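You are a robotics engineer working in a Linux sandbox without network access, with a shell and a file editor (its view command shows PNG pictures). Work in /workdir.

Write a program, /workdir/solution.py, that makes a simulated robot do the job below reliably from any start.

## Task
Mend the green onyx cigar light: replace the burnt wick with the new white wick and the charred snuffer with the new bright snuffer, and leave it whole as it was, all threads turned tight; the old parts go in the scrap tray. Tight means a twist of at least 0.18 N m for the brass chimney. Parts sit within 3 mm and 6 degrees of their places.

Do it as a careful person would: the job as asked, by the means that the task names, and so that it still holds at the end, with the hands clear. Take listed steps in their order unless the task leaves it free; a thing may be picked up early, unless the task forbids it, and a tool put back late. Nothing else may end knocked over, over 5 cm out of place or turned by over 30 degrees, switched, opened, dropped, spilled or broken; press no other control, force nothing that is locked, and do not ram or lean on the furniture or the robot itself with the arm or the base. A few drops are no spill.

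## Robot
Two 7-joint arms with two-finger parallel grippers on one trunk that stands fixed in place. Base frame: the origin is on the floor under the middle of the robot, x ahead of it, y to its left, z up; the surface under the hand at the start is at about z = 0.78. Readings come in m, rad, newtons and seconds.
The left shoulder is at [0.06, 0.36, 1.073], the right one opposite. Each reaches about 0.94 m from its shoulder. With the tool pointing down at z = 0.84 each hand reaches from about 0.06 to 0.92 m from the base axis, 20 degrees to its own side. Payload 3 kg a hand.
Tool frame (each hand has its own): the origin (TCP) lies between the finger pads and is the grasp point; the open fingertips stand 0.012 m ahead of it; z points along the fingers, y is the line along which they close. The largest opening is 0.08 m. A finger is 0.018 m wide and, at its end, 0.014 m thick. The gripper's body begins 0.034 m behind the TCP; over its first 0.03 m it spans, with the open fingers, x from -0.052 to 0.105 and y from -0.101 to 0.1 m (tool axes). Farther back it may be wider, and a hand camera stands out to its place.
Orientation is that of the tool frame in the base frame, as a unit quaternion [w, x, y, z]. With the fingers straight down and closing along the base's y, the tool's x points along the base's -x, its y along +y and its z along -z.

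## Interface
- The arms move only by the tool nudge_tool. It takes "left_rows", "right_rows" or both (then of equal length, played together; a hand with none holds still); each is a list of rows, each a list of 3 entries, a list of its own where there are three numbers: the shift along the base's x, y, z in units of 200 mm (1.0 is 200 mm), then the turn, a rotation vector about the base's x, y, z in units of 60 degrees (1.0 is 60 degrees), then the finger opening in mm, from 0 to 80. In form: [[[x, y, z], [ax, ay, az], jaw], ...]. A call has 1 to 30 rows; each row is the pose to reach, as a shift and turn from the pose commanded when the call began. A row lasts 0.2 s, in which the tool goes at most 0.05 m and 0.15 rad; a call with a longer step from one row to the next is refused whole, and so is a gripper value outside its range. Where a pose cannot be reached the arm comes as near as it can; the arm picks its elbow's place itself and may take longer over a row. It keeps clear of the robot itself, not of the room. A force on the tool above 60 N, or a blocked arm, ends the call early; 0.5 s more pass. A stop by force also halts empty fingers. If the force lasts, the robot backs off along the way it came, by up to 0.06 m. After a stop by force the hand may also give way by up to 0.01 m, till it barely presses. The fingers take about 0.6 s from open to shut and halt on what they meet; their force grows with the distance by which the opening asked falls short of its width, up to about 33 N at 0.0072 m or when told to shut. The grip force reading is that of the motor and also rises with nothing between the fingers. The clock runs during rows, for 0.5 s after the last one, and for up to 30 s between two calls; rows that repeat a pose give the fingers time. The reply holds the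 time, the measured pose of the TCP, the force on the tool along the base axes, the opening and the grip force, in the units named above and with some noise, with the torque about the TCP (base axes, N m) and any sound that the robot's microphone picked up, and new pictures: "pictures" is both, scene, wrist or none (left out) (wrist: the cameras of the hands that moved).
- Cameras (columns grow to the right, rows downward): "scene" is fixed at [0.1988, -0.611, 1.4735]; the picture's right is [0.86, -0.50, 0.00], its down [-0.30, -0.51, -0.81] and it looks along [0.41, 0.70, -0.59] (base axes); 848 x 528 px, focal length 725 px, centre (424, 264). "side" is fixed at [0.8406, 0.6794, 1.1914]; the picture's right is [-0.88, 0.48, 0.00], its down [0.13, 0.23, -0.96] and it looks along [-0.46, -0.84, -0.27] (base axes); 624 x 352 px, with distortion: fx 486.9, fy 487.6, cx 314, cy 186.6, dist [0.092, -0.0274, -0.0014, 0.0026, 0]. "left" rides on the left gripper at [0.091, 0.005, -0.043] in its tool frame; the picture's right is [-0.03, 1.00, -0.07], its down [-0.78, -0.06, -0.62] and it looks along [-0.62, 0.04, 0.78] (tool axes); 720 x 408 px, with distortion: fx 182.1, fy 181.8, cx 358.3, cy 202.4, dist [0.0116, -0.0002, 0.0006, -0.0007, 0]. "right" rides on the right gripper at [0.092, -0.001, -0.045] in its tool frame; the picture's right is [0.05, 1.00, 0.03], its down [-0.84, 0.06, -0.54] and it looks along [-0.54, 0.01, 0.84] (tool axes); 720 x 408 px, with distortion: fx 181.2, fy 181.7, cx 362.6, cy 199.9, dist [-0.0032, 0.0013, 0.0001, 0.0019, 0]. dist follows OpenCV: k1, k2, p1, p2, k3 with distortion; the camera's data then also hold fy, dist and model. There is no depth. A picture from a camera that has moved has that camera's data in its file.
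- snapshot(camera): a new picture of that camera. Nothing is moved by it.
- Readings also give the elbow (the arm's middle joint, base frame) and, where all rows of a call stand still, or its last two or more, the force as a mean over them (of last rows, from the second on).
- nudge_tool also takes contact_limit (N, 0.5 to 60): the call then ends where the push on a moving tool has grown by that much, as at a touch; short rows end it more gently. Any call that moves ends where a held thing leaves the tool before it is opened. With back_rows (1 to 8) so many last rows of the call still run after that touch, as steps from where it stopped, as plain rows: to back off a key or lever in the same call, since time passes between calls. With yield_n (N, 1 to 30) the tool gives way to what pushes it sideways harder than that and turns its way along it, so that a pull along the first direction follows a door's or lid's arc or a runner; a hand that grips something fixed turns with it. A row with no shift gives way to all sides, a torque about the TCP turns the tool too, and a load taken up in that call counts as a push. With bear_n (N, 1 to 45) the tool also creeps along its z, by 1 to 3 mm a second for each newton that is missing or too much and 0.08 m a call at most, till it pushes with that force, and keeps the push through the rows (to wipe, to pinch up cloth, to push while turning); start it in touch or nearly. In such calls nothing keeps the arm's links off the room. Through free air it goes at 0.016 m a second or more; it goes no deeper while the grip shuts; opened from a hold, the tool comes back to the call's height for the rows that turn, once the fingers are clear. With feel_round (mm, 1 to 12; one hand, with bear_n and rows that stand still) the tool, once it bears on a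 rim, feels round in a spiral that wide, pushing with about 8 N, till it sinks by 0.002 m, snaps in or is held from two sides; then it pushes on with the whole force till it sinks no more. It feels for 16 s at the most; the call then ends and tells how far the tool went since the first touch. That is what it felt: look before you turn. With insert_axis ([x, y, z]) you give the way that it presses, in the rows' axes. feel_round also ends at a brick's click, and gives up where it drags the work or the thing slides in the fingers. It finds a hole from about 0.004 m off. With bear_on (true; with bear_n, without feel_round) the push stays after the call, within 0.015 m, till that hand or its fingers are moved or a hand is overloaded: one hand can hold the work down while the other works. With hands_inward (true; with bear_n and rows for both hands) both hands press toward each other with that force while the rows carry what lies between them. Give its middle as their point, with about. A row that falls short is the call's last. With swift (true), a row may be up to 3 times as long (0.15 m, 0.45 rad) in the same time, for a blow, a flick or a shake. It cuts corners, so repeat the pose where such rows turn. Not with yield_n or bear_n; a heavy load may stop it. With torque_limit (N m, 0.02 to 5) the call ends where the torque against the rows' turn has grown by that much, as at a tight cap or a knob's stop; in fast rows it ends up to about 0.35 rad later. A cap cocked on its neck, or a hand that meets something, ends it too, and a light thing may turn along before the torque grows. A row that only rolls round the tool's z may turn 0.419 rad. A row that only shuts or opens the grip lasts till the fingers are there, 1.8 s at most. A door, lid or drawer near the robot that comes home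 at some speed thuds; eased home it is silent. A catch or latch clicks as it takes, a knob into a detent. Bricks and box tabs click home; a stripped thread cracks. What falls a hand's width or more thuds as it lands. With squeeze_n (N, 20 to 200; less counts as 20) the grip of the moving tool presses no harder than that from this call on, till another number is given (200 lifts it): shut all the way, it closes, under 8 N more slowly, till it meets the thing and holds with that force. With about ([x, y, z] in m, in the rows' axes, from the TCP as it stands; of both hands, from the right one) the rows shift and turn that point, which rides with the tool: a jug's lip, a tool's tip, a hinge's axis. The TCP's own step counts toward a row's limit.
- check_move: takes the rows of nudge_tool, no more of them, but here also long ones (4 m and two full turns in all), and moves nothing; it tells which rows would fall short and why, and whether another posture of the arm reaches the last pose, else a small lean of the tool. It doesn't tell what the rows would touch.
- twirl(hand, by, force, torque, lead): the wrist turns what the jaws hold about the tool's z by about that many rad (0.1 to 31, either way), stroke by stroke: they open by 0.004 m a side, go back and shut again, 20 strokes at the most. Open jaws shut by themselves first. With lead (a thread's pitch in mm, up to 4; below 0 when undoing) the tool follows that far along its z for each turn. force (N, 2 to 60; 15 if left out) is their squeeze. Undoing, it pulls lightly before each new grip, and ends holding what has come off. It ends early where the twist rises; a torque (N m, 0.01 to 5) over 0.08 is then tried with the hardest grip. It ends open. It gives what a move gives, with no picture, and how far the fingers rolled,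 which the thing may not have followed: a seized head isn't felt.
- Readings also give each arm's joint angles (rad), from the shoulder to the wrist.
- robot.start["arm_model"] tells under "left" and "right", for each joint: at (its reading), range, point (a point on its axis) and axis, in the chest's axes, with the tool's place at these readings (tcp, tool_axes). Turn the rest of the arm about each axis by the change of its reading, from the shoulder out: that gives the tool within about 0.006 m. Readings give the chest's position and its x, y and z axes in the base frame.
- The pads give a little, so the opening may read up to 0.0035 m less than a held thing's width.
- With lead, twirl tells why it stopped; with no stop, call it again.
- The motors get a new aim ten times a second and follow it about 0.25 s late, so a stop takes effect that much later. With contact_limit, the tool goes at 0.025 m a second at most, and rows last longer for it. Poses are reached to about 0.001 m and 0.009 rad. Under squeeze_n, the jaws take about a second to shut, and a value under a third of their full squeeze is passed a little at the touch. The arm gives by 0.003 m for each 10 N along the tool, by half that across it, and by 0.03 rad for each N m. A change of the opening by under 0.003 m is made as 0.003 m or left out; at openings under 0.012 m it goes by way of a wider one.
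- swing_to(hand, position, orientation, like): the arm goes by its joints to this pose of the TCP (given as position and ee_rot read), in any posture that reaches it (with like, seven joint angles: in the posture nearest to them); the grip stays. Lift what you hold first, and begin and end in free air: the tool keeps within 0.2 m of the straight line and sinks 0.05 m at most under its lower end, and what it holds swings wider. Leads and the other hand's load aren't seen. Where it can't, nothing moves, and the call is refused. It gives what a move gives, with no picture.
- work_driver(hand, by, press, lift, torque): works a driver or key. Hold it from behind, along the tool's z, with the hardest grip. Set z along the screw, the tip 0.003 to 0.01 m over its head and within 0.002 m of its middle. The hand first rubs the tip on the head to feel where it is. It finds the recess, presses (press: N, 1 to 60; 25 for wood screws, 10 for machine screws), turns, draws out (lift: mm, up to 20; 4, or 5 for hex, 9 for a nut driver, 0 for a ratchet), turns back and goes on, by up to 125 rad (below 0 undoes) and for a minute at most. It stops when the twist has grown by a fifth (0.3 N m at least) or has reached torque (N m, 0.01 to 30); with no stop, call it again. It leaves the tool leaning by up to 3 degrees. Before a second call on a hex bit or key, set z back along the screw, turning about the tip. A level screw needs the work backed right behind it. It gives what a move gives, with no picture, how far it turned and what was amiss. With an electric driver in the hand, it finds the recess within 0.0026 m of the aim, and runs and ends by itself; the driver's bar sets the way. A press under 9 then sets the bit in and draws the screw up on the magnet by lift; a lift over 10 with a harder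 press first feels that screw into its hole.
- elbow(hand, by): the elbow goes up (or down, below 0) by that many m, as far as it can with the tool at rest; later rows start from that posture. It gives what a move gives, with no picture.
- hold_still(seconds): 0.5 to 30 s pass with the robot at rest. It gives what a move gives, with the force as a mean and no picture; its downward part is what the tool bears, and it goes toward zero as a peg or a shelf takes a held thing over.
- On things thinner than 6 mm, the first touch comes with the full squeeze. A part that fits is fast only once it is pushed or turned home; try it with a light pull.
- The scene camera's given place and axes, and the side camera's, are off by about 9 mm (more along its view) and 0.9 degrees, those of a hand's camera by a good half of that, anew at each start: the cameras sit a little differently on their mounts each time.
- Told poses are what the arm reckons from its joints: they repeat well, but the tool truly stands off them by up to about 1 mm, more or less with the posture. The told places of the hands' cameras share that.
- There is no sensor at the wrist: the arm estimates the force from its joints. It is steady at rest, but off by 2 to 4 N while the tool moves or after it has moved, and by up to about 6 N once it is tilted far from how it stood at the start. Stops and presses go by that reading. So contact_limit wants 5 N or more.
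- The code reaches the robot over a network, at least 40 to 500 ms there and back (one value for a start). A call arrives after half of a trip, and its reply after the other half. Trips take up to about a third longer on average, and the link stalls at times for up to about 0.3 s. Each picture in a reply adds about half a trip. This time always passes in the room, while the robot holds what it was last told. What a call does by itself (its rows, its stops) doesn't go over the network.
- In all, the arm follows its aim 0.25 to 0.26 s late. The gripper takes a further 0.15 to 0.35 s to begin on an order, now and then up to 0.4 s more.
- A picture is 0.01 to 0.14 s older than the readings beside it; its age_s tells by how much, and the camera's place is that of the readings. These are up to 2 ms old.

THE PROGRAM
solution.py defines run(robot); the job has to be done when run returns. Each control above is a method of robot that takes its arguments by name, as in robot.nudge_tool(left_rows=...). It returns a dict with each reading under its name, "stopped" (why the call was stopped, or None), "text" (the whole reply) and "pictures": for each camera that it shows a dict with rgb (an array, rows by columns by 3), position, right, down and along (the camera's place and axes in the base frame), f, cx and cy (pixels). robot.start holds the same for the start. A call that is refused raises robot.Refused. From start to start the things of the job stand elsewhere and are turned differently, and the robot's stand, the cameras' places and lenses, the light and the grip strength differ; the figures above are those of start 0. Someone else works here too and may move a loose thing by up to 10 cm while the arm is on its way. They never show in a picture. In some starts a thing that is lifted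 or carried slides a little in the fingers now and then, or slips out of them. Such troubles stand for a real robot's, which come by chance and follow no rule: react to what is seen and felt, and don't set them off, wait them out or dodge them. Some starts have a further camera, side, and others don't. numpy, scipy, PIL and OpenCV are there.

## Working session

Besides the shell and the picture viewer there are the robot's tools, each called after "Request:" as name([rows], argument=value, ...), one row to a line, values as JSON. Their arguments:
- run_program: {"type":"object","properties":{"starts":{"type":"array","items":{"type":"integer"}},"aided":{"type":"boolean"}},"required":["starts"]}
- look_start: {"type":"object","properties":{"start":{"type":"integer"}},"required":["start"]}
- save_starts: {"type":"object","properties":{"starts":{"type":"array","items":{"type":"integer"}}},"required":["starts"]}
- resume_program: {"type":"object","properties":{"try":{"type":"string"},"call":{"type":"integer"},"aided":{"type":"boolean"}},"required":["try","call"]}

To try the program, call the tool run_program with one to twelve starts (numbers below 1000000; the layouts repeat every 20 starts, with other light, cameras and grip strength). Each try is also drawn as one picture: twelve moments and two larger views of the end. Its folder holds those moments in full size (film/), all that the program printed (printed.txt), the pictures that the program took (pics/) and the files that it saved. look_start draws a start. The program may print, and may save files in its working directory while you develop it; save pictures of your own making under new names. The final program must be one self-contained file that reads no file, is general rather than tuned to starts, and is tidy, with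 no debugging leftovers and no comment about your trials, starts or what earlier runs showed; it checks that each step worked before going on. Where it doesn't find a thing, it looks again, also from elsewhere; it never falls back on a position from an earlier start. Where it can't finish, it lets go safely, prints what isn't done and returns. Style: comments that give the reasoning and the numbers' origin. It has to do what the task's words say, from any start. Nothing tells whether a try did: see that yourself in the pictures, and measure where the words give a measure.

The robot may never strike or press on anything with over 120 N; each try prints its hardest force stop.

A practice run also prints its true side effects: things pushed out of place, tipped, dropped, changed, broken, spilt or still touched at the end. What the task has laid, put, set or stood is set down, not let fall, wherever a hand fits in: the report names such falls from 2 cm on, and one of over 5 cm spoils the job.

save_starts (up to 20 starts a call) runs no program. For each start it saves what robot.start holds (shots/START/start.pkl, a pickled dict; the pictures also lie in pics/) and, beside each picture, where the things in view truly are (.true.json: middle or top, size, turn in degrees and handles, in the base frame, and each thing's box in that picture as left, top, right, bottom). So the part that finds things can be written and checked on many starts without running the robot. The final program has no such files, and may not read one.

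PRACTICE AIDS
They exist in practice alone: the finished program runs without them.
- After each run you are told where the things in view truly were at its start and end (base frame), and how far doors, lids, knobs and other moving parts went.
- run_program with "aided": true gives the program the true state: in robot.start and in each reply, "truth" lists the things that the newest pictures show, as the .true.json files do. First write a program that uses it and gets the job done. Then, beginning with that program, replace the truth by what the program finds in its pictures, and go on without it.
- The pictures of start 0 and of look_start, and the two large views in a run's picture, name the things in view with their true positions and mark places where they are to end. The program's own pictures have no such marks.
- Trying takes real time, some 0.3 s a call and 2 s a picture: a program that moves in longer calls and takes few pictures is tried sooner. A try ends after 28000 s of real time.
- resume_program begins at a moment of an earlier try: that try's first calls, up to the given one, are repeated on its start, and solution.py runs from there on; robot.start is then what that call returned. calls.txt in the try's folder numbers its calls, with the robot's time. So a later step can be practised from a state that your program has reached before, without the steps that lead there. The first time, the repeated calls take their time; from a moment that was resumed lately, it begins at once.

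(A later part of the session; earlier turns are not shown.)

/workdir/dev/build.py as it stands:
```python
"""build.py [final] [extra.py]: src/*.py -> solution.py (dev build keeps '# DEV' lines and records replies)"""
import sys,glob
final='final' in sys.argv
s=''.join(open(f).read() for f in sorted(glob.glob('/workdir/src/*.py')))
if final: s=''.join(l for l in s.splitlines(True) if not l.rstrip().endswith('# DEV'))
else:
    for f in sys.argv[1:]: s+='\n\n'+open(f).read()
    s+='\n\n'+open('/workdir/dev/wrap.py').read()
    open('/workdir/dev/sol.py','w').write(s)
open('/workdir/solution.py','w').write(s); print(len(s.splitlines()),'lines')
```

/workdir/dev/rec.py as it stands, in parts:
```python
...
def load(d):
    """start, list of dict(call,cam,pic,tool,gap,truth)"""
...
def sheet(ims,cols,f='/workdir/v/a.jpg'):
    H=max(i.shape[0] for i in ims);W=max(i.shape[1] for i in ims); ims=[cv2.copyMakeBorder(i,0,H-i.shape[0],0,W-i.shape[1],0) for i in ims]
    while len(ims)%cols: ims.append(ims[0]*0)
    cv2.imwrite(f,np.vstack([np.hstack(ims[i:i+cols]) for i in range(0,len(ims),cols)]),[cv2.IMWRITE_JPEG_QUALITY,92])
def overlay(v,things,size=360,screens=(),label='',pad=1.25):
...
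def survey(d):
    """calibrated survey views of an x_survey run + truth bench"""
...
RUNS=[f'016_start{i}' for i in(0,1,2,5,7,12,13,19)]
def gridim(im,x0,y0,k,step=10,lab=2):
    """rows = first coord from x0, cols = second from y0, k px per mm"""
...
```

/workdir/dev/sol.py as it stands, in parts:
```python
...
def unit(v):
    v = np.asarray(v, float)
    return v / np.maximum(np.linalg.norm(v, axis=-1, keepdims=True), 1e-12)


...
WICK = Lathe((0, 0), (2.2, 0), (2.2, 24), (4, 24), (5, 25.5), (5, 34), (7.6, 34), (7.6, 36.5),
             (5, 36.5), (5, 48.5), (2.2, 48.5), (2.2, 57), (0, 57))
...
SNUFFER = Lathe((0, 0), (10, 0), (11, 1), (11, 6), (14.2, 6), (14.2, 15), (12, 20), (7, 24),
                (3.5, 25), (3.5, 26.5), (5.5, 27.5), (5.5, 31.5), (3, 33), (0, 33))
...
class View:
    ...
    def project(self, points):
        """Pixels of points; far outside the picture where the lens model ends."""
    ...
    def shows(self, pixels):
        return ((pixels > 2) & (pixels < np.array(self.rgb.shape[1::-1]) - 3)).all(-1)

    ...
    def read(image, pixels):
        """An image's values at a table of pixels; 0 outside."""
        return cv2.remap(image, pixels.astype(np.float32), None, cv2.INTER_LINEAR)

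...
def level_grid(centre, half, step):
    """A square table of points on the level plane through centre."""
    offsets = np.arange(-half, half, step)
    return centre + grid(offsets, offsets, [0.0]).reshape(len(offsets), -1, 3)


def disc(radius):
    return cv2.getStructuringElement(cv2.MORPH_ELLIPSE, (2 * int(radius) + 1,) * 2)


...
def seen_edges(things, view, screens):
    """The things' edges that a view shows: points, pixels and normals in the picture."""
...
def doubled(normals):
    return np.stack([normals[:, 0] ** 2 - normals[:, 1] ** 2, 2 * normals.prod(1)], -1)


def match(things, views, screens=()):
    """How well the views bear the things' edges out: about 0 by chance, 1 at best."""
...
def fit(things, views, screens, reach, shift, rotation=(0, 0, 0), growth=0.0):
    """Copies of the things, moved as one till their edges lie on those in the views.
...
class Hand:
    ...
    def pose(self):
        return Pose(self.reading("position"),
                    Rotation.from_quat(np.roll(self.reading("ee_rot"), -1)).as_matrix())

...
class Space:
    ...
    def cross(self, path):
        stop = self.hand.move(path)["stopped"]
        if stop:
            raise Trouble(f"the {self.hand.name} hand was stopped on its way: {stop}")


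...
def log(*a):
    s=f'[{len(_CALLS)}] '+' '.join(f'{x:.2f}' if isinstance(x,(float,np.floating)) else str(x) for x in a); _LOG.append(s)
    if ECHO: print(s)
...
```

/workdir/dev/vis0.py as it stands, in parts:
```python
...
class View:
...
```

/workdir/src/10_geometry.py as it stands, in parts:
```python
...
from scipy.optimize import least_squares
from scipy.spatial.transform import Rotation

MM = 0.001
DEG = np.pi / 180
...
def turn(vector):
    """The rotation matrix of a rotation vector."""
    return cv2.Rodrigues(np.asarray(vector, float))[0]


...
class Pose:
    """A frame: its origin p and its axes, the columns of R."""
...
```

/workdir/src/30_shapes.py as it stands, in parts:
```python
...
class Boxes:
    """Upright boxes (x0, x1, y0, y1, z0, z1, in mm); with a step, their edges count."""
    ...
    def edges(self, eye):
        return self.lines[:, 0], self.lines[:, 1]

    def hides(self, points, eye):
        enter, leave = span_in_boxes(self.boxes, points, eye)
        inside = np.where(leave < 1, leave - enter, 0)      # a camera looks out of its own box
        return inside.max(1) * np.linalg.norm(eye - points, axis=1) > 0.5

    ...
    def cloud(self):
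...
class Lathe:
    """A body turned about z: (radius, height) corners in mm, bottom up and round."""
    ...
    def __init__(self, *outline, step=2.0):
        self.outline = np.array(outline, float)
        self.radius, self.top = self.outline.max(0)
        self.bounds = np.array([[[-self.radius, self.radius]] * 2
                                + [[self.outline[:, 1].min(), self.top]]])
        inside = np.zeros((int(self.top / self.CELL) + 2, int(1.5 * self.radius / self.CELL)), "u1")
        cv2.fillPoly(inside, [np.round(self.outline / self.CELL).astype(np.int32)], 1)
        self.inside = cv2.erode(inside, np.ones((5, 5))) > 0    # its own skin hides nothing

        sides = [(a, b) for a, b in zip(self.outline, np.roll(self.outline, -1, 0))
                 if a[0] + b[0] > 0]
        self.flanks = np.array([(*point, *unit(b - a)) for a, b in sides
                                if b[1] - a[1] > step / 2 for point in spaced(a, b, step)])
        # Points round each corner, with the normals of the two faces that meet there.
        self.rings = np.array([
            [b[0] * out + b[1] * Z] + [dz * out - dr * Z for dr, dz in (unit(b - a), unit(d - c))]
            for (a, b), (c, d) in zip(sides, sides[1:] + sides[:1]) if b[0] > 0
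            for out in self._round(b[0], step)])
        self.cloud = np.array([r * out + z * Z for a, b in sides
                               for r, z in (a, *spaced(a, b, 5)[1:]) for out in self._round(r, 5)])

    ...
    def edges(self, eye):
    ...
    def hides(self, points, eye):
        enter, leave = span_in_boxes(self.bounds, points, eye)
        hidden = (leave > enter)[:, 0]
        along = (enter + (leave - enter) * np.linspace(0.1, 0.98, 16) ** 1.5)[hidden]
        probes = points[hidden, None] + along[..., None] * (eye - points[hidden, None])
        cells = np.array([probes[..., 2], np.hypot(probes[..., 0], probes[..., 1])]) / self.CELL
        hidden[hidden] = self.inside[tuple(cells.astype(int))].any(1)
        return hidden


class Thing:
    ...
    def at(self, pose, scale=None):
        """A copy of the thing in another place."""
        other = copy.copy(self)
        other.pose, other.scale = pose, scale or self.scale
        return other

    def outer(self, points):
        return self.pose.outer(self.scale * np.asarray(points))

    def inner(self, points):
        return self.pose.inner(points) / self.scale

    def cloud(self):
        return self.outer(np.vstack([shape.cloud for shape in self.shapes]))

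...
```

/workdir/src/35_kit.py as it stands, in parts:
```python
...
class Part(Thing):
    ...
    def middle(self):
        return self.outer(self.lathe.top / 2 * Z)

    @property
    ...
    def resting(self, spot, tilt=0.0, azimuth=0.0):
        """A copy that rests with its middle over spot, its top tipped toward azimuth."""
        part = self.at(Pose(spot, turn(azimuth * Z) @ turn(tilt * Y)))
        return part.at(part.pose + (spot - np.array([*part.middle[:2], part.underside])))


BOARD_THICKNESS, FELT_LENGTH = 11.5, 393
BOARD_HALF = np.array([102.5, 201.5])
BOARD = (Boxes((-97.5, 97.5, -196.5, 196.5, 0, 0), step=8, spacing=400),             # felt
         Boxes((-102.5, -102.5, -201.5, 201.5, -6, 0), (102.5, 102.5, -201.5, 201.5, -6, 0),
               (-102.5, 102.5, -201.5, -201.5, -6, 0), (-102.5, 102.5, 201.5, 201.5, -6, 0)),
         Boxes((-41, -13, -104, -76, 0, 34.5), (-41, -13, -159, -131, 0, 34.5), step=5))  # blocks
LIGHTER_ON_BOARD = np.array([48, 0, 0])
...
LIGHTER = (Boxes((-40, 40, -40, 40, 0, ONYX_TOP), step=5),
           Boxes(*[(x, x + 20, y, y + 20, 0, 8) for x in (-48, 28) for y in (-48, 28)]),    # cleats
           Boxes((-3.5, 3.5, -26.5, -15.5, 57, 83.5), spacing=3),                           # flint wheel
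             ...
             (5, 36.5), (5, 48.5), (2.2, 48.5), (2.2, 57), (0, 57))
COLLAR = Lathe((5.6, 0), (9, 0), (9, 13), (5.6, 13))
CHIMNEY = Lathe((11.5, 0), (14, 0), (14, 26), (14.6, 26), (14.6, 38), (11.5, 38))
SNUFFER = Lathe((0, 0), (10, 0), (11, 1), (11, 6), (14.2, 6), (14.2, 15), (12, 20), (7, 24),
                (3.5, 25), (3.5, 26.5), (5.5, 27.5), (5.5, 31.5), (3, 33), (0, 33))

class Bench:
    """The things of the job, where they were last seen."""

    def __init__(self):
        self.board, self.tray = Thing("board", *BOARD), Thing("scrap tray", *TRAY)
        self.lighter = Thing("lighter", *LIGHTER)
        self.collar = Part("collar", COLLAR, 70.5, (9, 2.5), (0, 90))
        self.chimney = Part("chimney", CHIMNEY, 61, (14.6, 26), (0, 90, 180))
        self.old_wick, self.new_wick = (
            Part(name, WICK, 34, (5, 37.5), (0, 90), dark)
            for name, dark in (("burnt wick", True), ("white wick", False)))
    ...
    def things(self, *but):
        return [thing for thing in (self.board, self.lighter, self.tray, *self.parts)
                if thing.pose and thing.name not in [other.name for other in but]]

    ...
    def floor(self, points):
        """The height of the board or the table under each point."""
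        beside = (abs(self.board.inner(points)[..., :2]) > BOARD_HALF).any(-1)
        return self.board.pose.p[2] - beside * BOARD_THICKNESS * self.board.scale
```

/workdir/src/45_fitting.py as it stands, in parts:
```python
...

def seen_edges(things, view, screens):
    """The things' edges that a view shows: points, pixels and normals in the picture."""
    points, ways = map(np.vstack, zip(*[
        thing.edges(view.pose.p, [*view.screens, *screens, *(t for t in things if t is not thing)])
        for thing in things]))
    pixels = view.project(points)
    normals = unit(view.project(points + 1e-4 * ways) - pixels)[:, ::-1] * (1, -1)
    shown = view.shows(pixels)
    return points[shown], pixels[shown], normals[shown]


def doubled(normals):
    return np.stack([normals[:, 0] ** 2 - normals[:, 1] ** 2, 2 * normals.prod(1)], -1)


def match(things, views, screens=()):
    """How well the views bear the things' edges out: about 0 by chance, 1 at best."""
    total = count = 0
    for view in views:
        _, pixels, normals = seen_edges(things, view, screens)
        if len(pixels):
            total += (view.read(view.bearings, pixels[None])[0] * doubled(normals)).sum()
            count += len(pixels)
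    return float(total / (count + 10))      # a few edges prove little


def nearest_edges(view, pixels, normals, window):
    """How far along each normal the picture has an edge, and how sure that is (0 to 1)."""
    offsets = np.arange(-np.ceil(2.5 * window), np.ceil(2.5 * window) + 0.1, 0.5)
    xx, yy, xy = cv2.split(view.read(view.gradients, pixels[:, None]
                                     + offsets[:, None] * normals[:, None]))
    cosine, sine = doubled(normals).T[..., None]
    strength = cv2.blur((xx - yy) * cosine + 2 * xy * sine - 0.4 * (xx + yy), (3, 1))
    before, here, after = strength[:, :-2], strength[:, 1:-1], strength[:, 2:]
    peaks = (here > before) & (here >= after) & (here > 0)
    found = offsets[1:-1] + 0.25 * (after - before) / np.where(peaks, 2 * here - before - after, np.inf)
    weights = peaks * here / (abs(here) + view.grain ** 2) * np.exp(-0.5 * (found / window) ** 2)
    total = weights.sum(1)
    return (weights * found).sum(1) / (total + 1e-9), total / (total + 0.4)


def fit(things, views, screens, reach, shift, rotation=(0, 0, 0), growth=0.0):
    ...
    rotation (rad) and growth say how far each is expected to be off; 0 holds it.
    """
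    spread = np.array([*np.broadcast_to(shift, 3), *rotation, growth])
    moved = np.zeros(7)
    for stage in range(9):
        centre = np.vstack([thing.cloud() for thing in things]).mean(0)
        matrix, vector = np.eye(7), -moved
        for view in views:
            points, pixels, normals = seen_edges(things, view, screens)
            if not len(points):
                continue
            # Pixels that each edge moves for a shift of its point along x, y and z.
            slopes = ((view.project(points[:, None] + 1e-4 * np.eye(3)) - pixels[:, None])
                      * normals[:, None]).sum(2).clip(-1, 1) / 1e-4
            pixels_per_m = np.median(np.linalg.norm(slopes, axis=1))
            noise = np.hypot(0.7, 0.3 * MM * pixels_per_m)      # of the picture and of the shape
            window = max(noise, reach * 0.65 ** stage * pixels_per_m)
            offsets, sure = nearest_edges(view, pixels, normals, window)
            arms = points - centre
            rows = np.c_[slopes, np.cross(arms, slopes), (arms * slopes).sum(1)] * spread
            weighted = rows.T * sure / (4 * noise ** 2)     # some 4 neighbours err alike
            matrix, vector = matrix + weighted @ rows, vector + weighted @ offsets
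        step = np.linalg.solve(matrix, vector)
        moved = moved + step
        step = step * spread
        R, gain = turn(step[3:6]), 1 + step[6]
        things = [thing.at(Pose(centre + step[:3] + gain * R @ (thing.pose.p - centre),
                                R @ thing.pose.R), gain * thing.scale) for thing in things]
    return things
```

View /workdir/v/a.jpg

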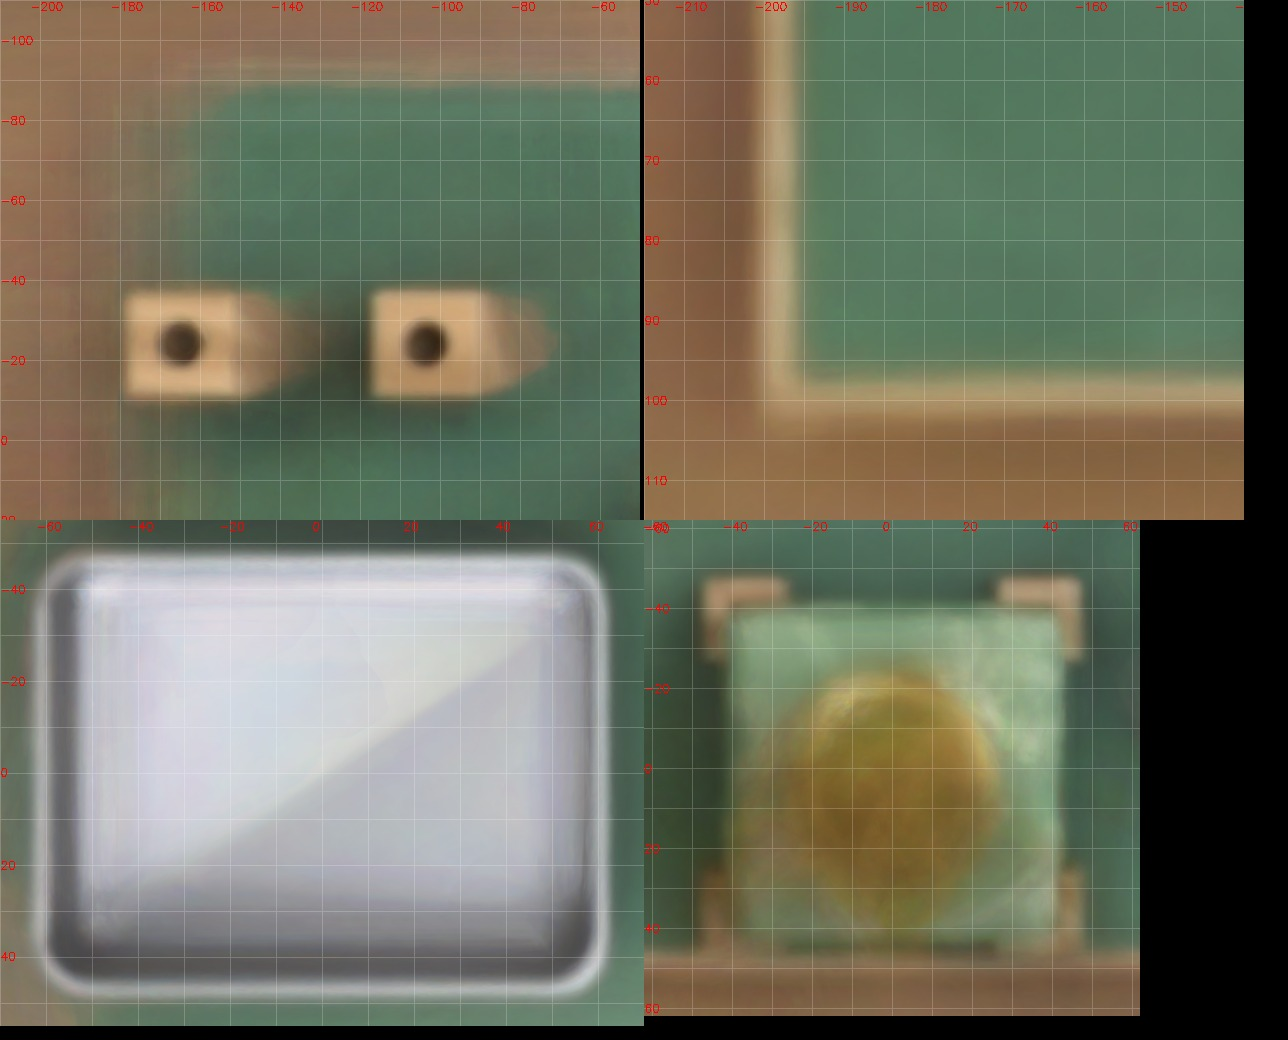

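```bash
cd /workdir && python3 - <<'E'
s=open('src/35_kit.py').read()
s=s.replace("(-97.5, 97.5, -196.5, 196.5, 0, 0)","(-97.3, 97.3, -196, 196, 0, 0)").replace("11.5, 393","11.5, 392")
s=s.replace("Boxes((-41, -13, -104, -76, 0, 34.5), (-41, -13, -159, -131, 0, 34.5), step=5))  # blocks","Boxes(*[(-37.3, -10.7, y, y + 26.6, 0, 34.5) for y in (-178, -117)], step=5))   # blocks")
s=s.replace("(x, x + 20, y, y + 20, 0, 8) for x in (-48, 28) for y in (-48, 28)","(x, x + 21, y, y + 21, 0, 9) for x in (-48, 27) for y in (-48, 27)")
s=s.replace("        return self.outer(self.lathe.top / 2 * Z)\n","        return self.outer(self.lathe.middle * Z)\n")
open('src/35_kit.py','w').write(s)
s=open('src/30_shapes.py').read()
s=s.replace("# its own skin hides nothing\n","""# its own skin hides nothing
        self.middle = self.CELL * np.average(np.arange(len(inside)),    # height of its centre of mass
                                             weights=inside @ np.arange(inside.shape[1]))
""")
open('src/30_shapes.py','w').write(s)
E
cat > src/47_search.py <<'E'


# --------------------------------------------------------------- searching

def best_shift(variants, views, reach, step):
    """Of all variants of a thing and all level shifts within reach, the best match."""
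    shifts = level_grid(np.zeros(3), reach, step).reshape(-1, 3)
    scores = []
    for thing in variants:
        total, count = np.zeros(len(shifts)), 10
        for view in views:
            points, _, normals = (a[::2] for a in seen_edges([thing], view, ()))
            if len(points):
                bearings = view.read(view.bearings, view.project(points + shifts[:, None]))
                total += bearings.reshape(len(shifts), -1) @ doubled(normals).ravel()
                count += len(points)
        scores.append(total / count)
    variant, shift = np.unravel_index(np.argmax(scores), np.shape(scores))
    return variants[variant].at(variants[variant].pose + shifts[shift])


def peaks(scores, spacing, count):
    """Indices of the highest local peaks of a table."""
    rows, columns = np.nonzero((scores == cv2.dilate(scores, disc(spacing))) & (scores > 0))
    return sorted(zip(rows, columns), key=lambda index: -scores[index])[:count]


def in_most_views(views, plane, measure):
    """A measure of the pictures redrawn on a plane, as reached in most views of each spot."""
    values = []
    for view in views:
        pixels = view.project(plane)
        picture = cv2.remap(view.rgb, pixels.astype(np.float32), None, cv2.INTER_LINEAR,
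                            borderMode=cv2.BORDER_REPLICATE)
        values.append(np.where(view.shows(pixels), measure(picture), np.inf))
    values = np.sort(values, 0)
    count = np.isfinite(values).sum(0)
    return np.where(count >= 2, np.take_along_axis(values, count[None] // 3, 0)[0], 0).astype("f4")


def work_area(bench, step):
    """Spots on the board and the table, and which lie near enough to hold a thing."""
    plane = level_grid(bench.board.pose.p, 0.4, step)
    plane[..., 2] = bench.floor(plane)
    # Things start up to 7 cm beside the board and may be moved by 10 more.
    return plane, (abs(bench.board.inner(plane)[..., :2]) < BOARD_HALF + 170).all(-1)


def find_tray(bench, views):
    """The tray, sought by its rim round the greyest patches; and its match."""
    def greyness(rgb):
        return np.maximum(0, 100 - cv2.cvtColor(rgb, cv2.COLOR_RGB2HSV)[..., 1].astype(float))

    plane, near = work_area(bench, 0.005)
    grey = cv2.blur(in_most_views(views, plane + 0.01 * Z, greyness), (17, 17)) * near
    screens, found = bench.things(bench.tray), []
    for index in peaks(grey, 10, 3):
        variants = [bench.tray.at(Pose(plane[index], turn(yaw * DEG * Z)), bench.board.scale)
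                    for yaw in range(0, 180, 5)]
        tray = fit([best_shift(variants, views, 0.03, 0.003)], views, screens,
                   0.005, 0.01, (0.03, 0.03, 0.1), 0.02)
        found.append((tray[0], match(tray, views, screens)))
    return max(found, key=lambda pair: pair[1], default=(None, 0))


def settle(bench, part, views, reach=0.002):
    """A loose part fitted to the views, and its match."""
    screens = bench.things(part)
    part = fit([part], views, screens, reach, (0.005, 0.005, 0.002), (0.1, 0.1, 0.2))[0]
    return part, match([part], views, screens)


def find_part(bench, part, views, count=10):
    """Likely places of a loose part with their matches, the best first.

    Its shape is tried, in all ways that it can rest, where something of its
    height stands out from the ground in most views.
    """
    def contrast(rgb):
        ground = cv2.medianBlur(rgb, 35)        # 7 cm: twice the widest part
        return np.linalg.norm(np.sqrt(rgb + 10.0) - np.sqrt(ground + 10.0), axis=2)

    plane, near = work_area(bench, 0.002)
    known = cKDTree(np.vstack([thing.cloud() for thing in bench.things(part)]))
    found = []
    for tilt in np.array(part.rests) * DEG:
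        height = part.resting(np.zeros(3), tilt).middle[2]
        stands_out = in_most_views(views, plane + height * Z, contrast)
        stands_out = cv2.GaussianBlur(np.tanh(stands_out / 3), None, 2.0)
        free = known.query(plane + height * Z, distance_upper_bound=0.01)[0] > 0.006
        headings = np.arange(0, 360, 600 // part.lathe.top) * DEG if np.sin(tilt) > 0.1 else [0.0]
        for index in peaks(stands_out * near * free, 7, count):
            variants = [part.resting(plane[index], tilt, azimuth) for azimuth in headings]
            found.append(settle(bench, best_shift(variants, views, 0.009, 0.002), views))
    return sorted(found, key=lambda pair: -pair[1])
E
sed -i 's/^from scipy.spatial.transform/from scipy.spatial import cKDTree\nfrom scipy.spatial.transform/' src/10_geometry.py; python3 dev/build.py; cat > dev/t_find.py <<'E'
from rec import *
from multiprocessing import Pool
cv2.setNumThreads(1)
def one(d):
    b,V,S=survey(d); T=S[11]['truth']; W=V[6:12]; t=time.time(); out=[]
    tr,m=find_tray(b,W); b.tray=tr; o=f"{d} tray {(tr.outer(4*Z)-T['scrap']['top'])/MM} {m:.2f} {time.time()-t:.0f}s"
    for p in(b.new_wick,b.new_snuffer):
        t=time.time(); F=find_part(b,p,W); e=[np.linalg.norm(f.outer(f.lathe.top/2*Z)-T[p.name]['centre'])/MM for f,_ in F]
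        o+=f"\n   {p.name[:5]} "+' '.join(f'{m:.2f}({x:.0f},t{f.pose.tilt/DEG:.0f})' for (f,m),x in zip(F[:4],e))+f' {time.time()-t:.0f}s'
        f=F[int(np.argmin(np.array(e)>3))][0]; out.append((f.pose.p,f.pose.R))
    pickle.dump(out,open(f'runs/{d}/found.pkl','wb')); return o
with Pool(2) as p: print('\n'.join(p.map(one,RUNS)))
E
dev/py dev/t_find.py
```

```text
1023 lines
016_start0 tray [0.59 0.89 0.46] 0.84 2s
   white 0.42(78,t90) 0.25(180,t90) 0.22(228,t82) 0.20(195,t91) 6s
   brigh 0.75(127,t2) 0.74(139,t4) 0.55(140,t55) 0.54(126,t53) 12s
016_start1 tray [-0.58  1.37 -2.35] 0.81 2s
   white 0.40(255,t90) 0.27(188,t2) 0.18(214,t90) 0.18(213,t90) 7s
   brigh 0.61(73,t2) 0.58(32,t3) 0.52(2,t1) 0.45(5,t53) 12s
016_start2 tray [-0.11  0.02  0.66] 0.79 2s
   white 0.24(248,t89) 0.23(191,t88) 0.23(102,t88) 0.21(139,t86) 6s
   brigh 0.61(3,t4) 0.61(57,t1) 0.50(57,t50) 0.49(59,t89) 12s
016_start5 tray [ 0.08  3.52 -4.63] 0.83 2s
   white 0.33(250,t88) 0.28(292,t5) 0.23(98,t87) 0.23(90,t89) 6s
   brigh 0.66(3,t6) 0.61(79,t2) 0.58(44,t3) 0.51(43,t88) 12s
016_start7 tray [ 0.39  1.92 -2.1 ] 0.83 2s
   white 0.39(136,t92) 0.18(199,t86) 0.17(194,t94) 0.15(280,t92) 6s
   brigh 0.68(105,t2) 0.58(129,t3) 0.50(105,t92) 0.43(129,t83) 12s
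016_start12 tray [-0.66  0.93 -0.44] 0.81 2s
   white 0.27(308,t91) 0.27(224,t90) 0.21(332,t89) 0.18(387,t87) 7s
   brigh 0.65(83,t0) 0.63(147,t1) 0.51(145,t86) 0.47(291,t91) 13s
016_start13 tray [ 2.27  1.02 -2.76] 0.80 2s
   white 0.33(266,t88) 0.27(201,t83) 0.26(348,t86) 0.17(151,t89) 6s
   brigh 0.64(53,t2) 0.63(108,t1) 0.51(109,t92) 0.49(3,t2) 12s
016_start19 tray [-0.29 -0.07  0.95] 0.80 2s
   white 0.22(397,t93) 0.21(357,t91) 0.21(296,t95) 0.21(311,t89) 7s
   brigh 0.71(93,t3) 0.65(149,t6) 0.59(97,t50) 0.52(159,t118) 12s
```

```bash
cd /workdir && dev/py - <<'E'
from rec import *
ims=[]
for d in RUNS[:3]:
    b,V,S=survey(d); W=V[6:12]; T=S[11]['truth']
    plane,near=work_area(b,.002); p=b.new_wick; tilt=T[p.name]['tilt']*DEG
    h=p.resting(np.zeros(3),tilt).middle[2]; print(h,WICK.middle,SNUFFER.middle)
    def contrast(rgb):
        ground = cv2.medianBlur(rgb, 35)
        return np.linalg.norm(np.sqrt(rgb + 10.0) - np.sqrt(ground + 10.0), axis=2)
    so=cv2.GaussianBlur(np.tanh(in_most_views(W,plane+h*Z,contrast)/3),None,2)*near
    im=cv2.cvtColor((so*255).astype('u1'),cv2.COLOR_GRAY2BGR); c=((np.array(T[p.name]['centre'])-plane[0,0])/.002).astype(int); cv2.circle(im,(c[1],c[0]),14,(0,0,255)); ims.append(im)
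    c=np.array(T[p.name]['centre']); c[2]=b.floor(c)
    w,m=settle(b,best_shift([p.resting(c,tilt,a*DEG) for a in range(0,360,5)],W+V[12:14],.012,.001),W+V[12:14]); print(m,match([w],W),match([w],V[12:14]))
    ims+=[overlay(v,[w],400) for v in (W[0],V[12],V[13])]
sheet(ims,4)
E
```

```text
0.007958312655086848 33.67965409759193 12.666170821686205
0.2997119130622402 0.27990584908834054 0.3459774132672794
0.007090818858560794 33.67965409759193 12.666170821686205
0.27147617923121065 0.21739470013326856 0.39449672284873555
0.03418108815363548 33.67965409759193 12.666170821686205
0.307396557985785 0.25676303423694785 0.41048895250779066
```

View /workdir/v/a.jpg

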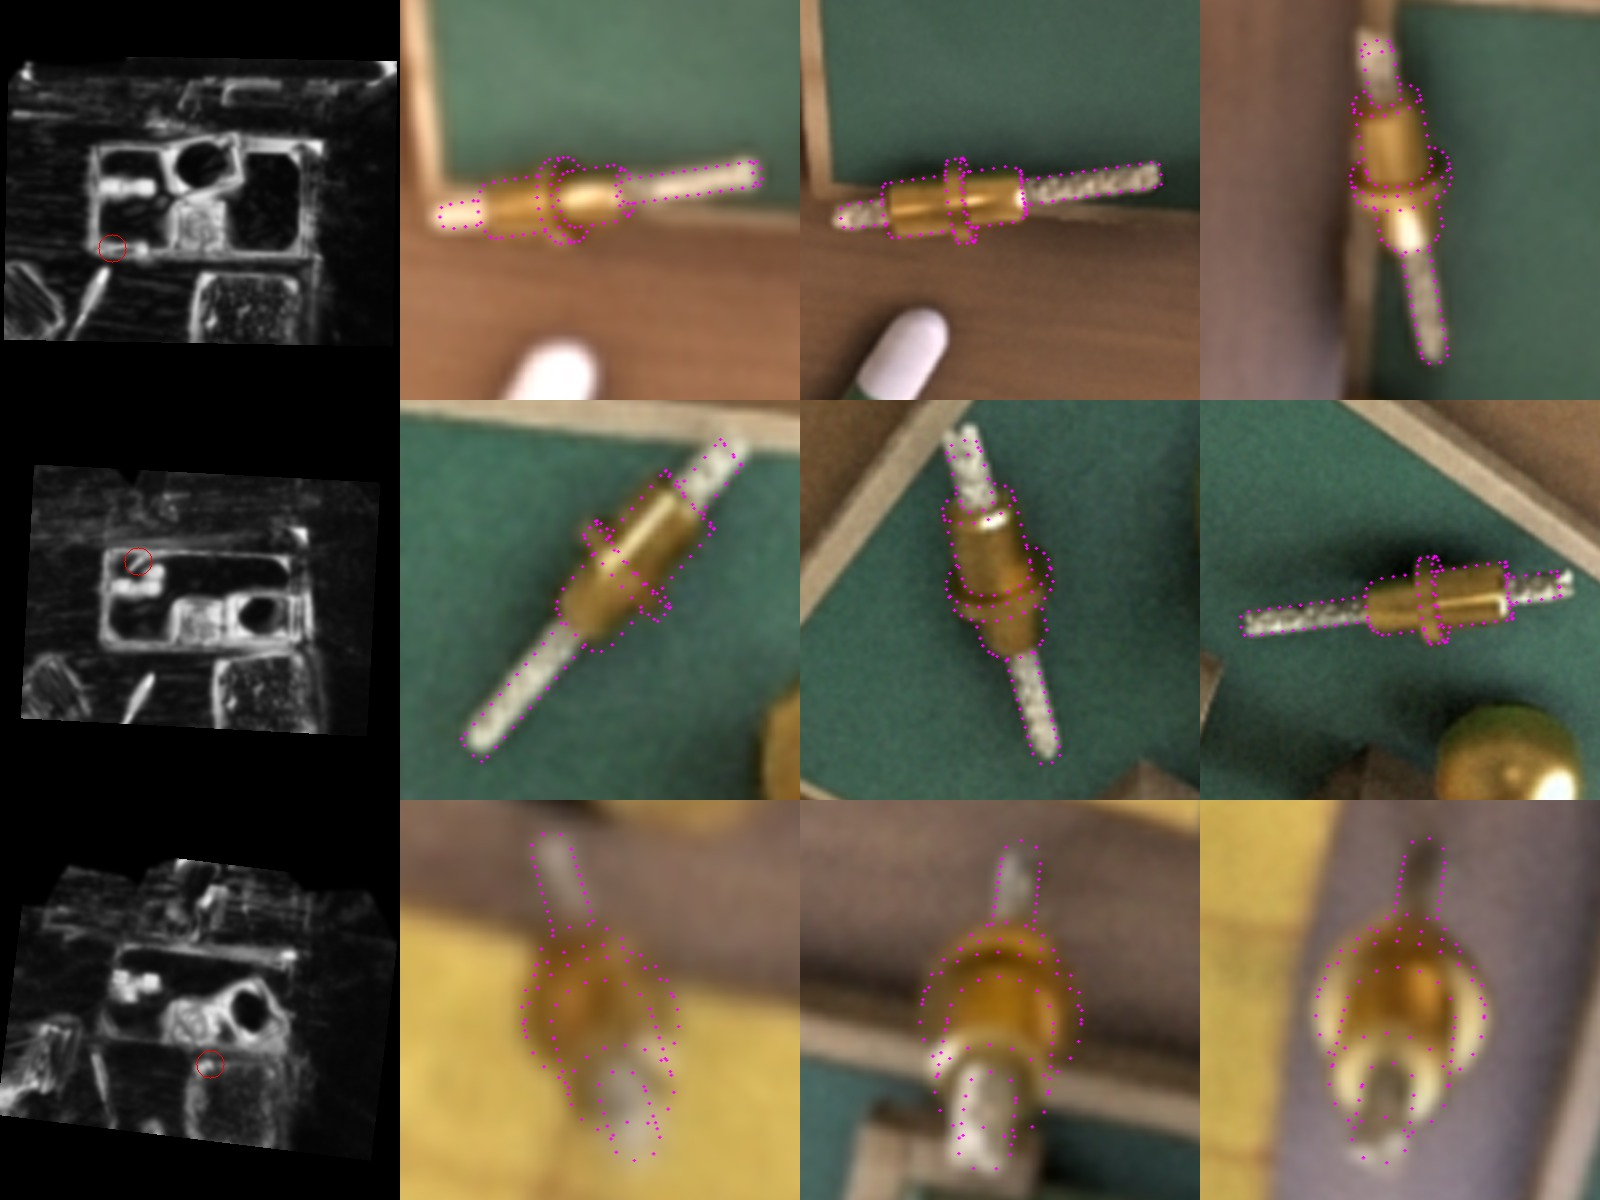

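```bash
cd /workdir && dev/py - <<'E'
from rec import *
import vis0
A={}; F={}
def side(v,p,R,k=10):
    u=unit(np.cross(p.pose.axis,v.pose.p-p.middle)); rs=np.arange(-R,R,1/k); zs=np.arange(-5,p.lathe.top+5,1/k)
    return v.read(v.rgb,v.project(p.pose.p+p.scale*(rs[:,None,None]*u+zs[None,:,None]*p.pose.axis)))[...,::-1]
for d in RUNS:
    b,V,S=survey(d); F[d]=[]
    for p,i in((b.new_wick,12),(b.new_snuffer,14)):
        T=S[i]['truth'][p.name]; c=np.array(T['centre']); c[2]=b.floor(c); W=V[6:12]+V[i:i+2]
        w,m=settle(b,best_shift([p.resting(c,T['tilt']*DEG,a*DEG) for a in range(0,360 if T['tilt']>9 else 1,5)],W,.012,.001),W); F[d].append((w.pose.p,w.pose.R))
        for v in V[i:i+2]:
            if abs(unit(v.pose.p-w.middle)@w.pose.axis)<.3: A.setdefault(p.name,[]).append(side(v,w,10 if i==12 else 17,20))
pickle.dump(F,open('v/found.pkl','wb')); print({k:len(a) for k,a in A.items()})
# very near side view of the lying snuffer from an earlier run
b,V,S=survey('016_start12'); M=Pose(*pickle.load(open('runs/016_start12/mount.pkl','rb'))['right'])
N=[View(pickle.load(open(f'runs/003_start12/snap0{i}_right.pkl','rb'))[0]['pictures']['right'],M) for i in(2,3,4)]
w,m=settle(b,b.new_snuffer.at(Pose(*F['016_start12'][1])),N); print(m,w.pose.tilt/DEG,unit(N[0].pose.p-w.middle)@w.pose.axis)
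sheet([gridim(np.mean(A['white wick'],0),-10,-5,20,2,1),np.hstack([gridim(side(N[0],w,17,15),-17,-5,15,2,1),overlay(N[0],[w],510)])],1)
E
```

```text
{'white wick': 4, 'bright snuffer': 2}
0.6888114325264516 118.05388709030532 -0.3001472384910862
```

View /workdir/v/a.jpg

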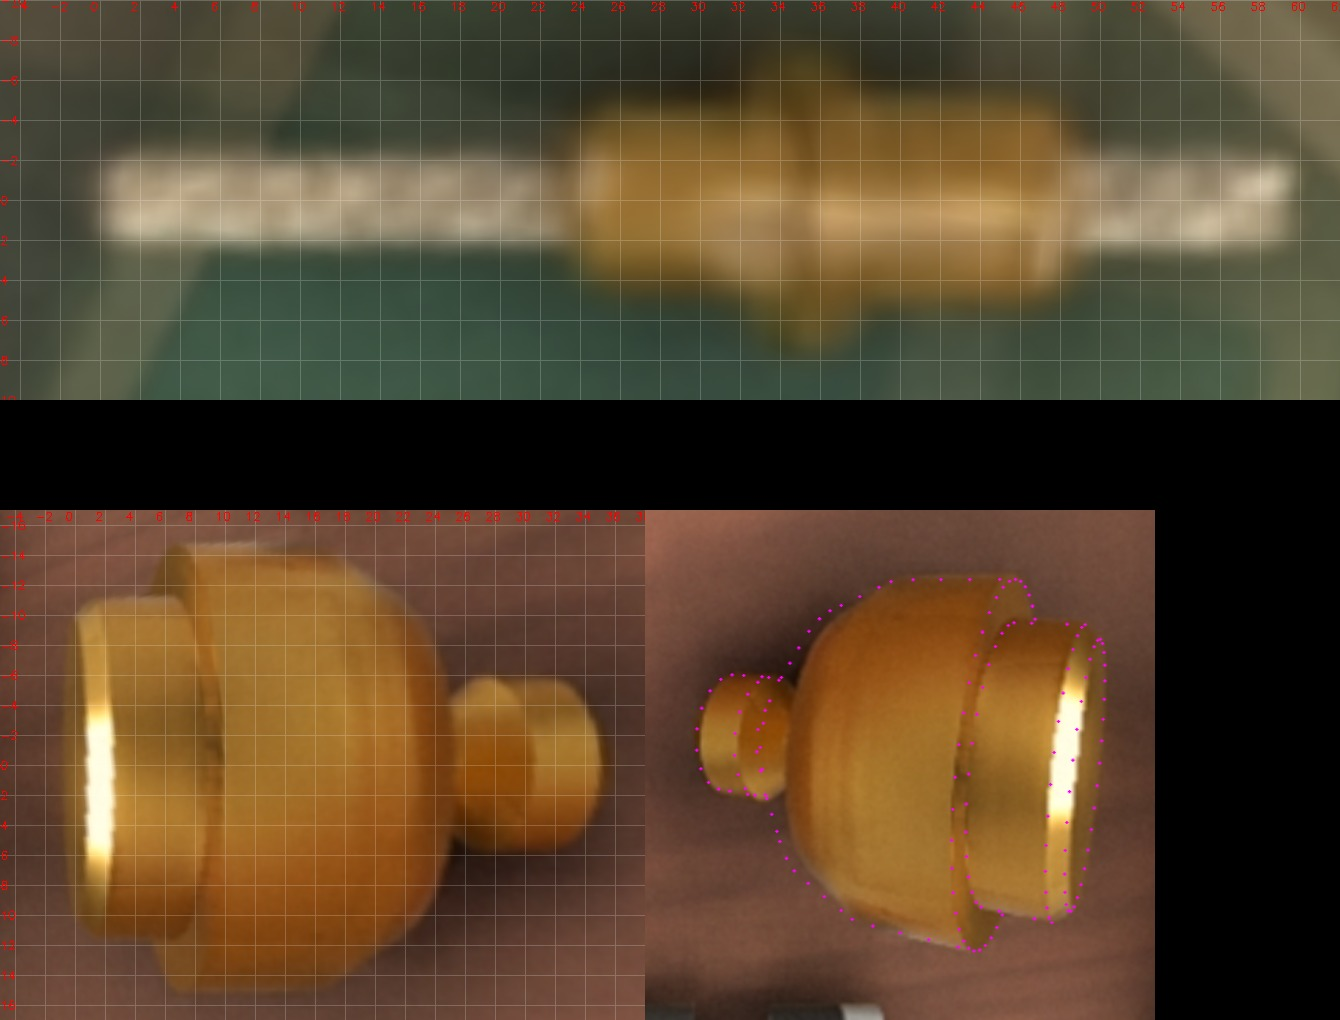

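```bash
cd /workdir && python3 - <<'E'
s=open('src/45_fitting.py').read()
a=s.index("def seen_edges"); b=s.index("def nearest_edges")
s=s[:a]+'''def seen_edges(things, view, screens):
    """The things' edges that a view shows: points, pixels, normals in the picture, weights.

    An edge counts by the length that it shows, and little unless it is an
    outline: brass against brass is faint.
    """
    eye, found = view.pose.p, []
    for thing in things:
        others = [other for other in things if other is not thing]
        points, ways = thing.edges(eye, [*view.screens, *screens, *others])
        weights = (np.linalg.norm(np.cross(ways, unit(points - eye)), axis=1)
                   * np.where(thing.hides(points, 2 * points - eye), 0.25, 1))
        found.append((points, ways, weights))
    points, ways, weights = map(np.concatenate, zip(*found))
    pixels = view.project(points)
    normals = unit(view.project(points + 1e-4 * ways) - pixels)[:, ::-1] * (1, -1)
    shown = view.shows(pixels)
    return points[shown], pixels[shown], normals[shown], weights[shown]


def doubled(normals):
    return np.stack([normals[:, 0] ** 2 - normals[:, 1] ** 2, 2 * normals.prod(1)], -1)


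def match(things, views, screens=()):
    """How well the views bear the things' edges out: about 0 by chance, 1 at best."""
    total, count = 0, 10      # a few edges prove little
    for view in views:
        _, pixels, normals, weights = seen_edges(things, view, screens)
        if len(pixels):
            total += weights @ (view.read(view.bearings, pixels[None])[0] * doubled(normals)).sum(1)
            count += weights.sum()
    return float(total / count)


'''+s[b:]
s=s.replace("points, pixels, normals = seen_edges","points, pixels, normals, weights = seen_edges").replace("rows.T * sure / (4 * noise ** 2)     #","rows.T * sure * weights / (4 * noise ** 2)   #")
open('src/45_fitting.py','w').write(s)
s=open('src/30_shapes.py').read()
s=s.replace("along[..., None] * (eye - points[hidden, None])","along[..., None] * (eye - points)[hidden, None]")
open('src/30_shapes.py','w').write(s)
s=open('src/47_search.py').read()
s=s.replace("points, _, normals = (a","points, _, normals, weights = (a").replace("""@ doubled(normals).ravel()
                count += len(points)""","""@ (weights[:, None] * doubled(normals)).ravel()
                count += weights.sum()""")
open('src/47_search.py','w').write(s)
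E
python3 dev/build.py; cat >> dev/rec.py <<'E'
def refine(make,x,cases,rounds=2,free=None):
    """coordinate descent on profile numbers; cases = [[part,views,screens]]"""
    x=np.array(x,float)
    def put(x):
        L=make(x)
        for c in cases: c[0]=c[0].at(c[0].pose); c[0].shapes=(*c[0].shapes[:-1],L); c[0].lathe=L
    def cost(x):
        put(x); t=n=0
        for p,V,sc in cases:
            for v in V:
                P,px,nr,w=seen_edges([p],v,sc)
                if not len(P): continue
                k=v.focal[0]/np.linalg.norm(P.mean(0)-v.pose.p)*MM; win=max(1,.7*k); o,s=nearest_edges(v,px,nr,win); t+=(w*s*np.exp(-.5*(o/(.6*win))**2)).sum()*k; n+=w.sum()*k
        return -t/n
    for r in range(rounds):
        for i in free or range(len(x)):
            ds=np.array([-.8,-.4,-.2,0,.2,.4,.8])/(1+r*.5); cs=[cost(x+d*np.eye(len(x))[i])+.002*abs(d) for d in ds]; x[i]+=ds[np.argmin(cs)]
        print(round(cost(x),3),x)
        for c in cases: c[0]=fit([c[0]],c[1],c[2],.001,(.003,.003,.0005),(.03,.03,.1))[0]
    return x
E
dev/py - <<'E'
from rec import *
F=pickle.load(open('v/found.pkl','rb')); CS=[];CW=[]
for d in RUNS:
    b,V,S=survey(d); CS.append([b.new_snuffer.at(Pose(*F[d][1])),V[14:16],b.things()]); CW.append([b.new_wick.at(Pose(*F[d][0])),V[12:14],b.things()])
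    if d=='016_start12':
        M=Pose(*pickle.load(open('runs/016_start12/mount.pkl','rb'))['right'])
        for i in(2,3,4):
            N=[View(pickle.load(open(f'runs/003_start12/snap0{i}_right.pkl','rb'))[0]['pictures']['right'],M)]; CS.append([settle(b,CS[-1][0],N)[0],N,[]])
refine(lambda x:Lathe((0,0),(x[0],0),(x[1],x[2]),(x[1],x[3]),(x[4],x[3]),(x[5],14),(x[6],18.5),(7.5,x[7]),(2.6,x[8]),(x[9],x[10]),(x[9],x[11]),(x[12],x[13]),(0,x[13])),[10,11,1.2,6,14.2,13.8,11.8,22.3,23.7,5.5,27.5,31,2.5,33.5],CS,3)
refine(lambda x:Lathe((0,0),(x[0],0),(x[0],x[1]),(x[2],x[1]),(x[3],x[1]+1.5),(x[3],x[4]),(x[5],x[4]),(x[5],x[6]),(x[7],x[6]),(x[7],x[8]-1),(x[10],x[8]),(x[0],x[8]),(x[0],x[9]),(0,x[9])),[2.25,24,3.6,4.7,34,7.6,36.5,5,48,59,4.3],CW,3)
E
```

```text
1032 lines
-0.475 [ 9.8 11.   1.2  6.4 14.2 14.2 12.6 21.5 23.7  5.9 27.3 31.2  2.5 33.5]
-0.506 [ 9.8  11.    1.2   6.53 14.2  14.2  12.47 21.5  23.7   5.77 27.3  31.2   2.5  33.77]
-0.511 [ 9.8  10.9   1.2   6.63 14.2  14.1  12.37 21.4  23.8   5.77 27.3  31.3   2.5  33.77]
-0.383 [ 2.25 24.    3.8   4.7  33.8   7.6  36.9   4.8  48.   59.    4.3 ]
-0.41 [ 2.12 23.87  3.8   4.7  33.67  7.6  36.9   4.93 48.   59.    4.3 ]
-0.415 [ 2.22 23.77  3.8   4.7  33.57  7.6  36.8   4.93 48.   59.    4.5 ]
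```

```bash
cd /workdir && python3 - <<'E'
s=open('src/35_kit.py').read()
a=s.index("WICK = "); b=s.index("COLLAR = ")
s=s[:a]+'''WICK = Lathe((0, 0), (2.2, 0), (2.2, 24), (3.8, 24), (4.7, 25.5), (4.7, 33.8), (7.6, 33.8),
             (7.6, 36.6), (5, 36.6), (5, 48), (2.2, 48), (2.2, 58.5), (0, 58.5))
'''+s[b:]
a=s.index("SNUFFER = "); b=s.index("\n\nclass Bench")
s=s[:a]+'''SNUFFER = Lathe((0, 0), (9.8, 0), (11, 1.2), (11, 6.6), (14.2, 6.6), (14.1, 14), (12.3, 18.5),
                (7.5, 21.6), (2.6, 23.8), (5.7, 27.3), (5.7, 31.2), (2.5, 33.7), (0, 33.7))
'''+s[b:]
open('src/35_kit.py','w').write(s)
E
python3 dev/build.py; dev/py - <<'E'
from rec import *
F=pickle.load(open('v/found.pkl','rb'))
def blob(m,sg):
    g=cv2.GaussianBlur(m,None,sg); xx,yy,xy=(cv2.Sobel(g,-1,*o)/4 for o in((2,0),(0,2),(1,1)))
    return (-(xx+yy)/2-np.hypot((xx-yy)/2,xy))*sg**2
def yel(rgb):
    l=np.log(rgb.astype('f4')+15); return (l[...,0]+l[...,1])/2-l[...,2]
def yelt(rgb): return cv2.morphologyEx(yel(rgb),cv2.MORPH_TOPHAT,disc(12))
def con(rgb): return np.linalg.norm(np.sqrt(rgb + 10.0) - np.sqrt(cv2.medianBlur(rgb, 35) + 10.0), axis=2)
def edg(rgb):
    return np.linalg.norm(cv2.morphologyEx(np.sqrt(rgb.astype('f4')+10),cv2.MORPH_GRADIENT,disc(2)),axis=2)
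ims=[]
for d in RUNS:
    b,V,S=survey(d); plane,near=work_area(b,.002); t=S[0]['truth']['scrap']; b.tray=b.tray.at(Pose([*t['top'][:2],b.board.pose.p[2]],turn(t['yaw']*DEG*Z)),b.board.scale); o=d
    for W in(V[:6],V[6:12]):
      for p,f in zip((b.new_wick,b.new_snuffer),F[d]):
        p=p.at(Pose(*f)); h=p.resting(np.zeros(3),p.pose.tilt).middle[2]; o+=' |'
        for cue in(yel,yelt,con):
            M=in_most_views(W,plane+h*Z,cue); B=blob(M,p.lathe.radius*.33)*near; I=peaks(B,5,300); P=np.array([plane[i] for i in I])+h*Z
            P=P[~np.any([t.hides(P,b.board.pose.p+100*Z) for t in b.things()],0)]; e=np.linalg.norm((P-p.middle)[:,:2],axis=1)/MM; k=np.argmin(e); o+=f' {k:3d}({e[k]:2.0f})'
            if cue is yel and W[0] is V[6] and 'wick' in p.name:
                im=cv2.cvtColor((M*200).clip(0,255).astype('u1'),cv2.COLOR_GRAY2BGR); c=((p.middle-plane[0,0])/.002).astype(int); cv2.circle(im,(c[1],c[0]),14,(0,0,255)); ims.append(im[50:350])
    print(o)
sheet(ims,4)
E
```

```text
1032 lines
016_start0 |   1( 6)   1( 6)  22( 9) |   4(11)   1(11)   2( 6) |   3( 2)   1( 2)  78( 3) |   0(11)   0( 9)   4( 6)
016_start1 |   1( 5)   1( 3)  23(10) |   0( 5)   0( 4)   2( 7) |   1( 1)   1( 1)  34( 1) |   0( 3)   0( 3)   2( 5)
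016_start2 |   0( 3)   0( 2)  21( 2) |   0( 3)   0( 3)   1( 6) |   0( 3)   0( 3)   6( 3) |   0( 5)   0( 5)   2( 3)
016_start5 |   0( 3)   3( 3)  17( 4) |   0( 2)   0( 6)   1( 8) |   0( 3)   0( 3)  28( 5) |   0( 2)   0( 4)   2( 4)
016_start7 |   0( 3)   0( 3)   1( 1) |   0( 4)   0( 8)   2( 9) |   0( 1)   0( 3)   1( 1) |   0( 5)   0( 4)   4( 6)
016_start12 |   0( 1)   0( 1)  24( 8) |  61(20)  21(15)   1( 6) |   0( 4)   2( 5)  37( 5) |   1( 4)   1( 3)   2( 8)
016_start13 |   3( 3)   2( 5)   6( 3) |   0( 2)   0( 2)   1( 5) |   4( 3)   3( 5)  12( 4) |   0( 4)   0( 4)   2( 3)
016_start19 |   0( 2)   1( 1)  18( 8) |   0( 6)   0( 6)   2( 4) |   7( 4)   1( 4)  27( 3) |   0( 6)   0( 7)   4( 6)
```

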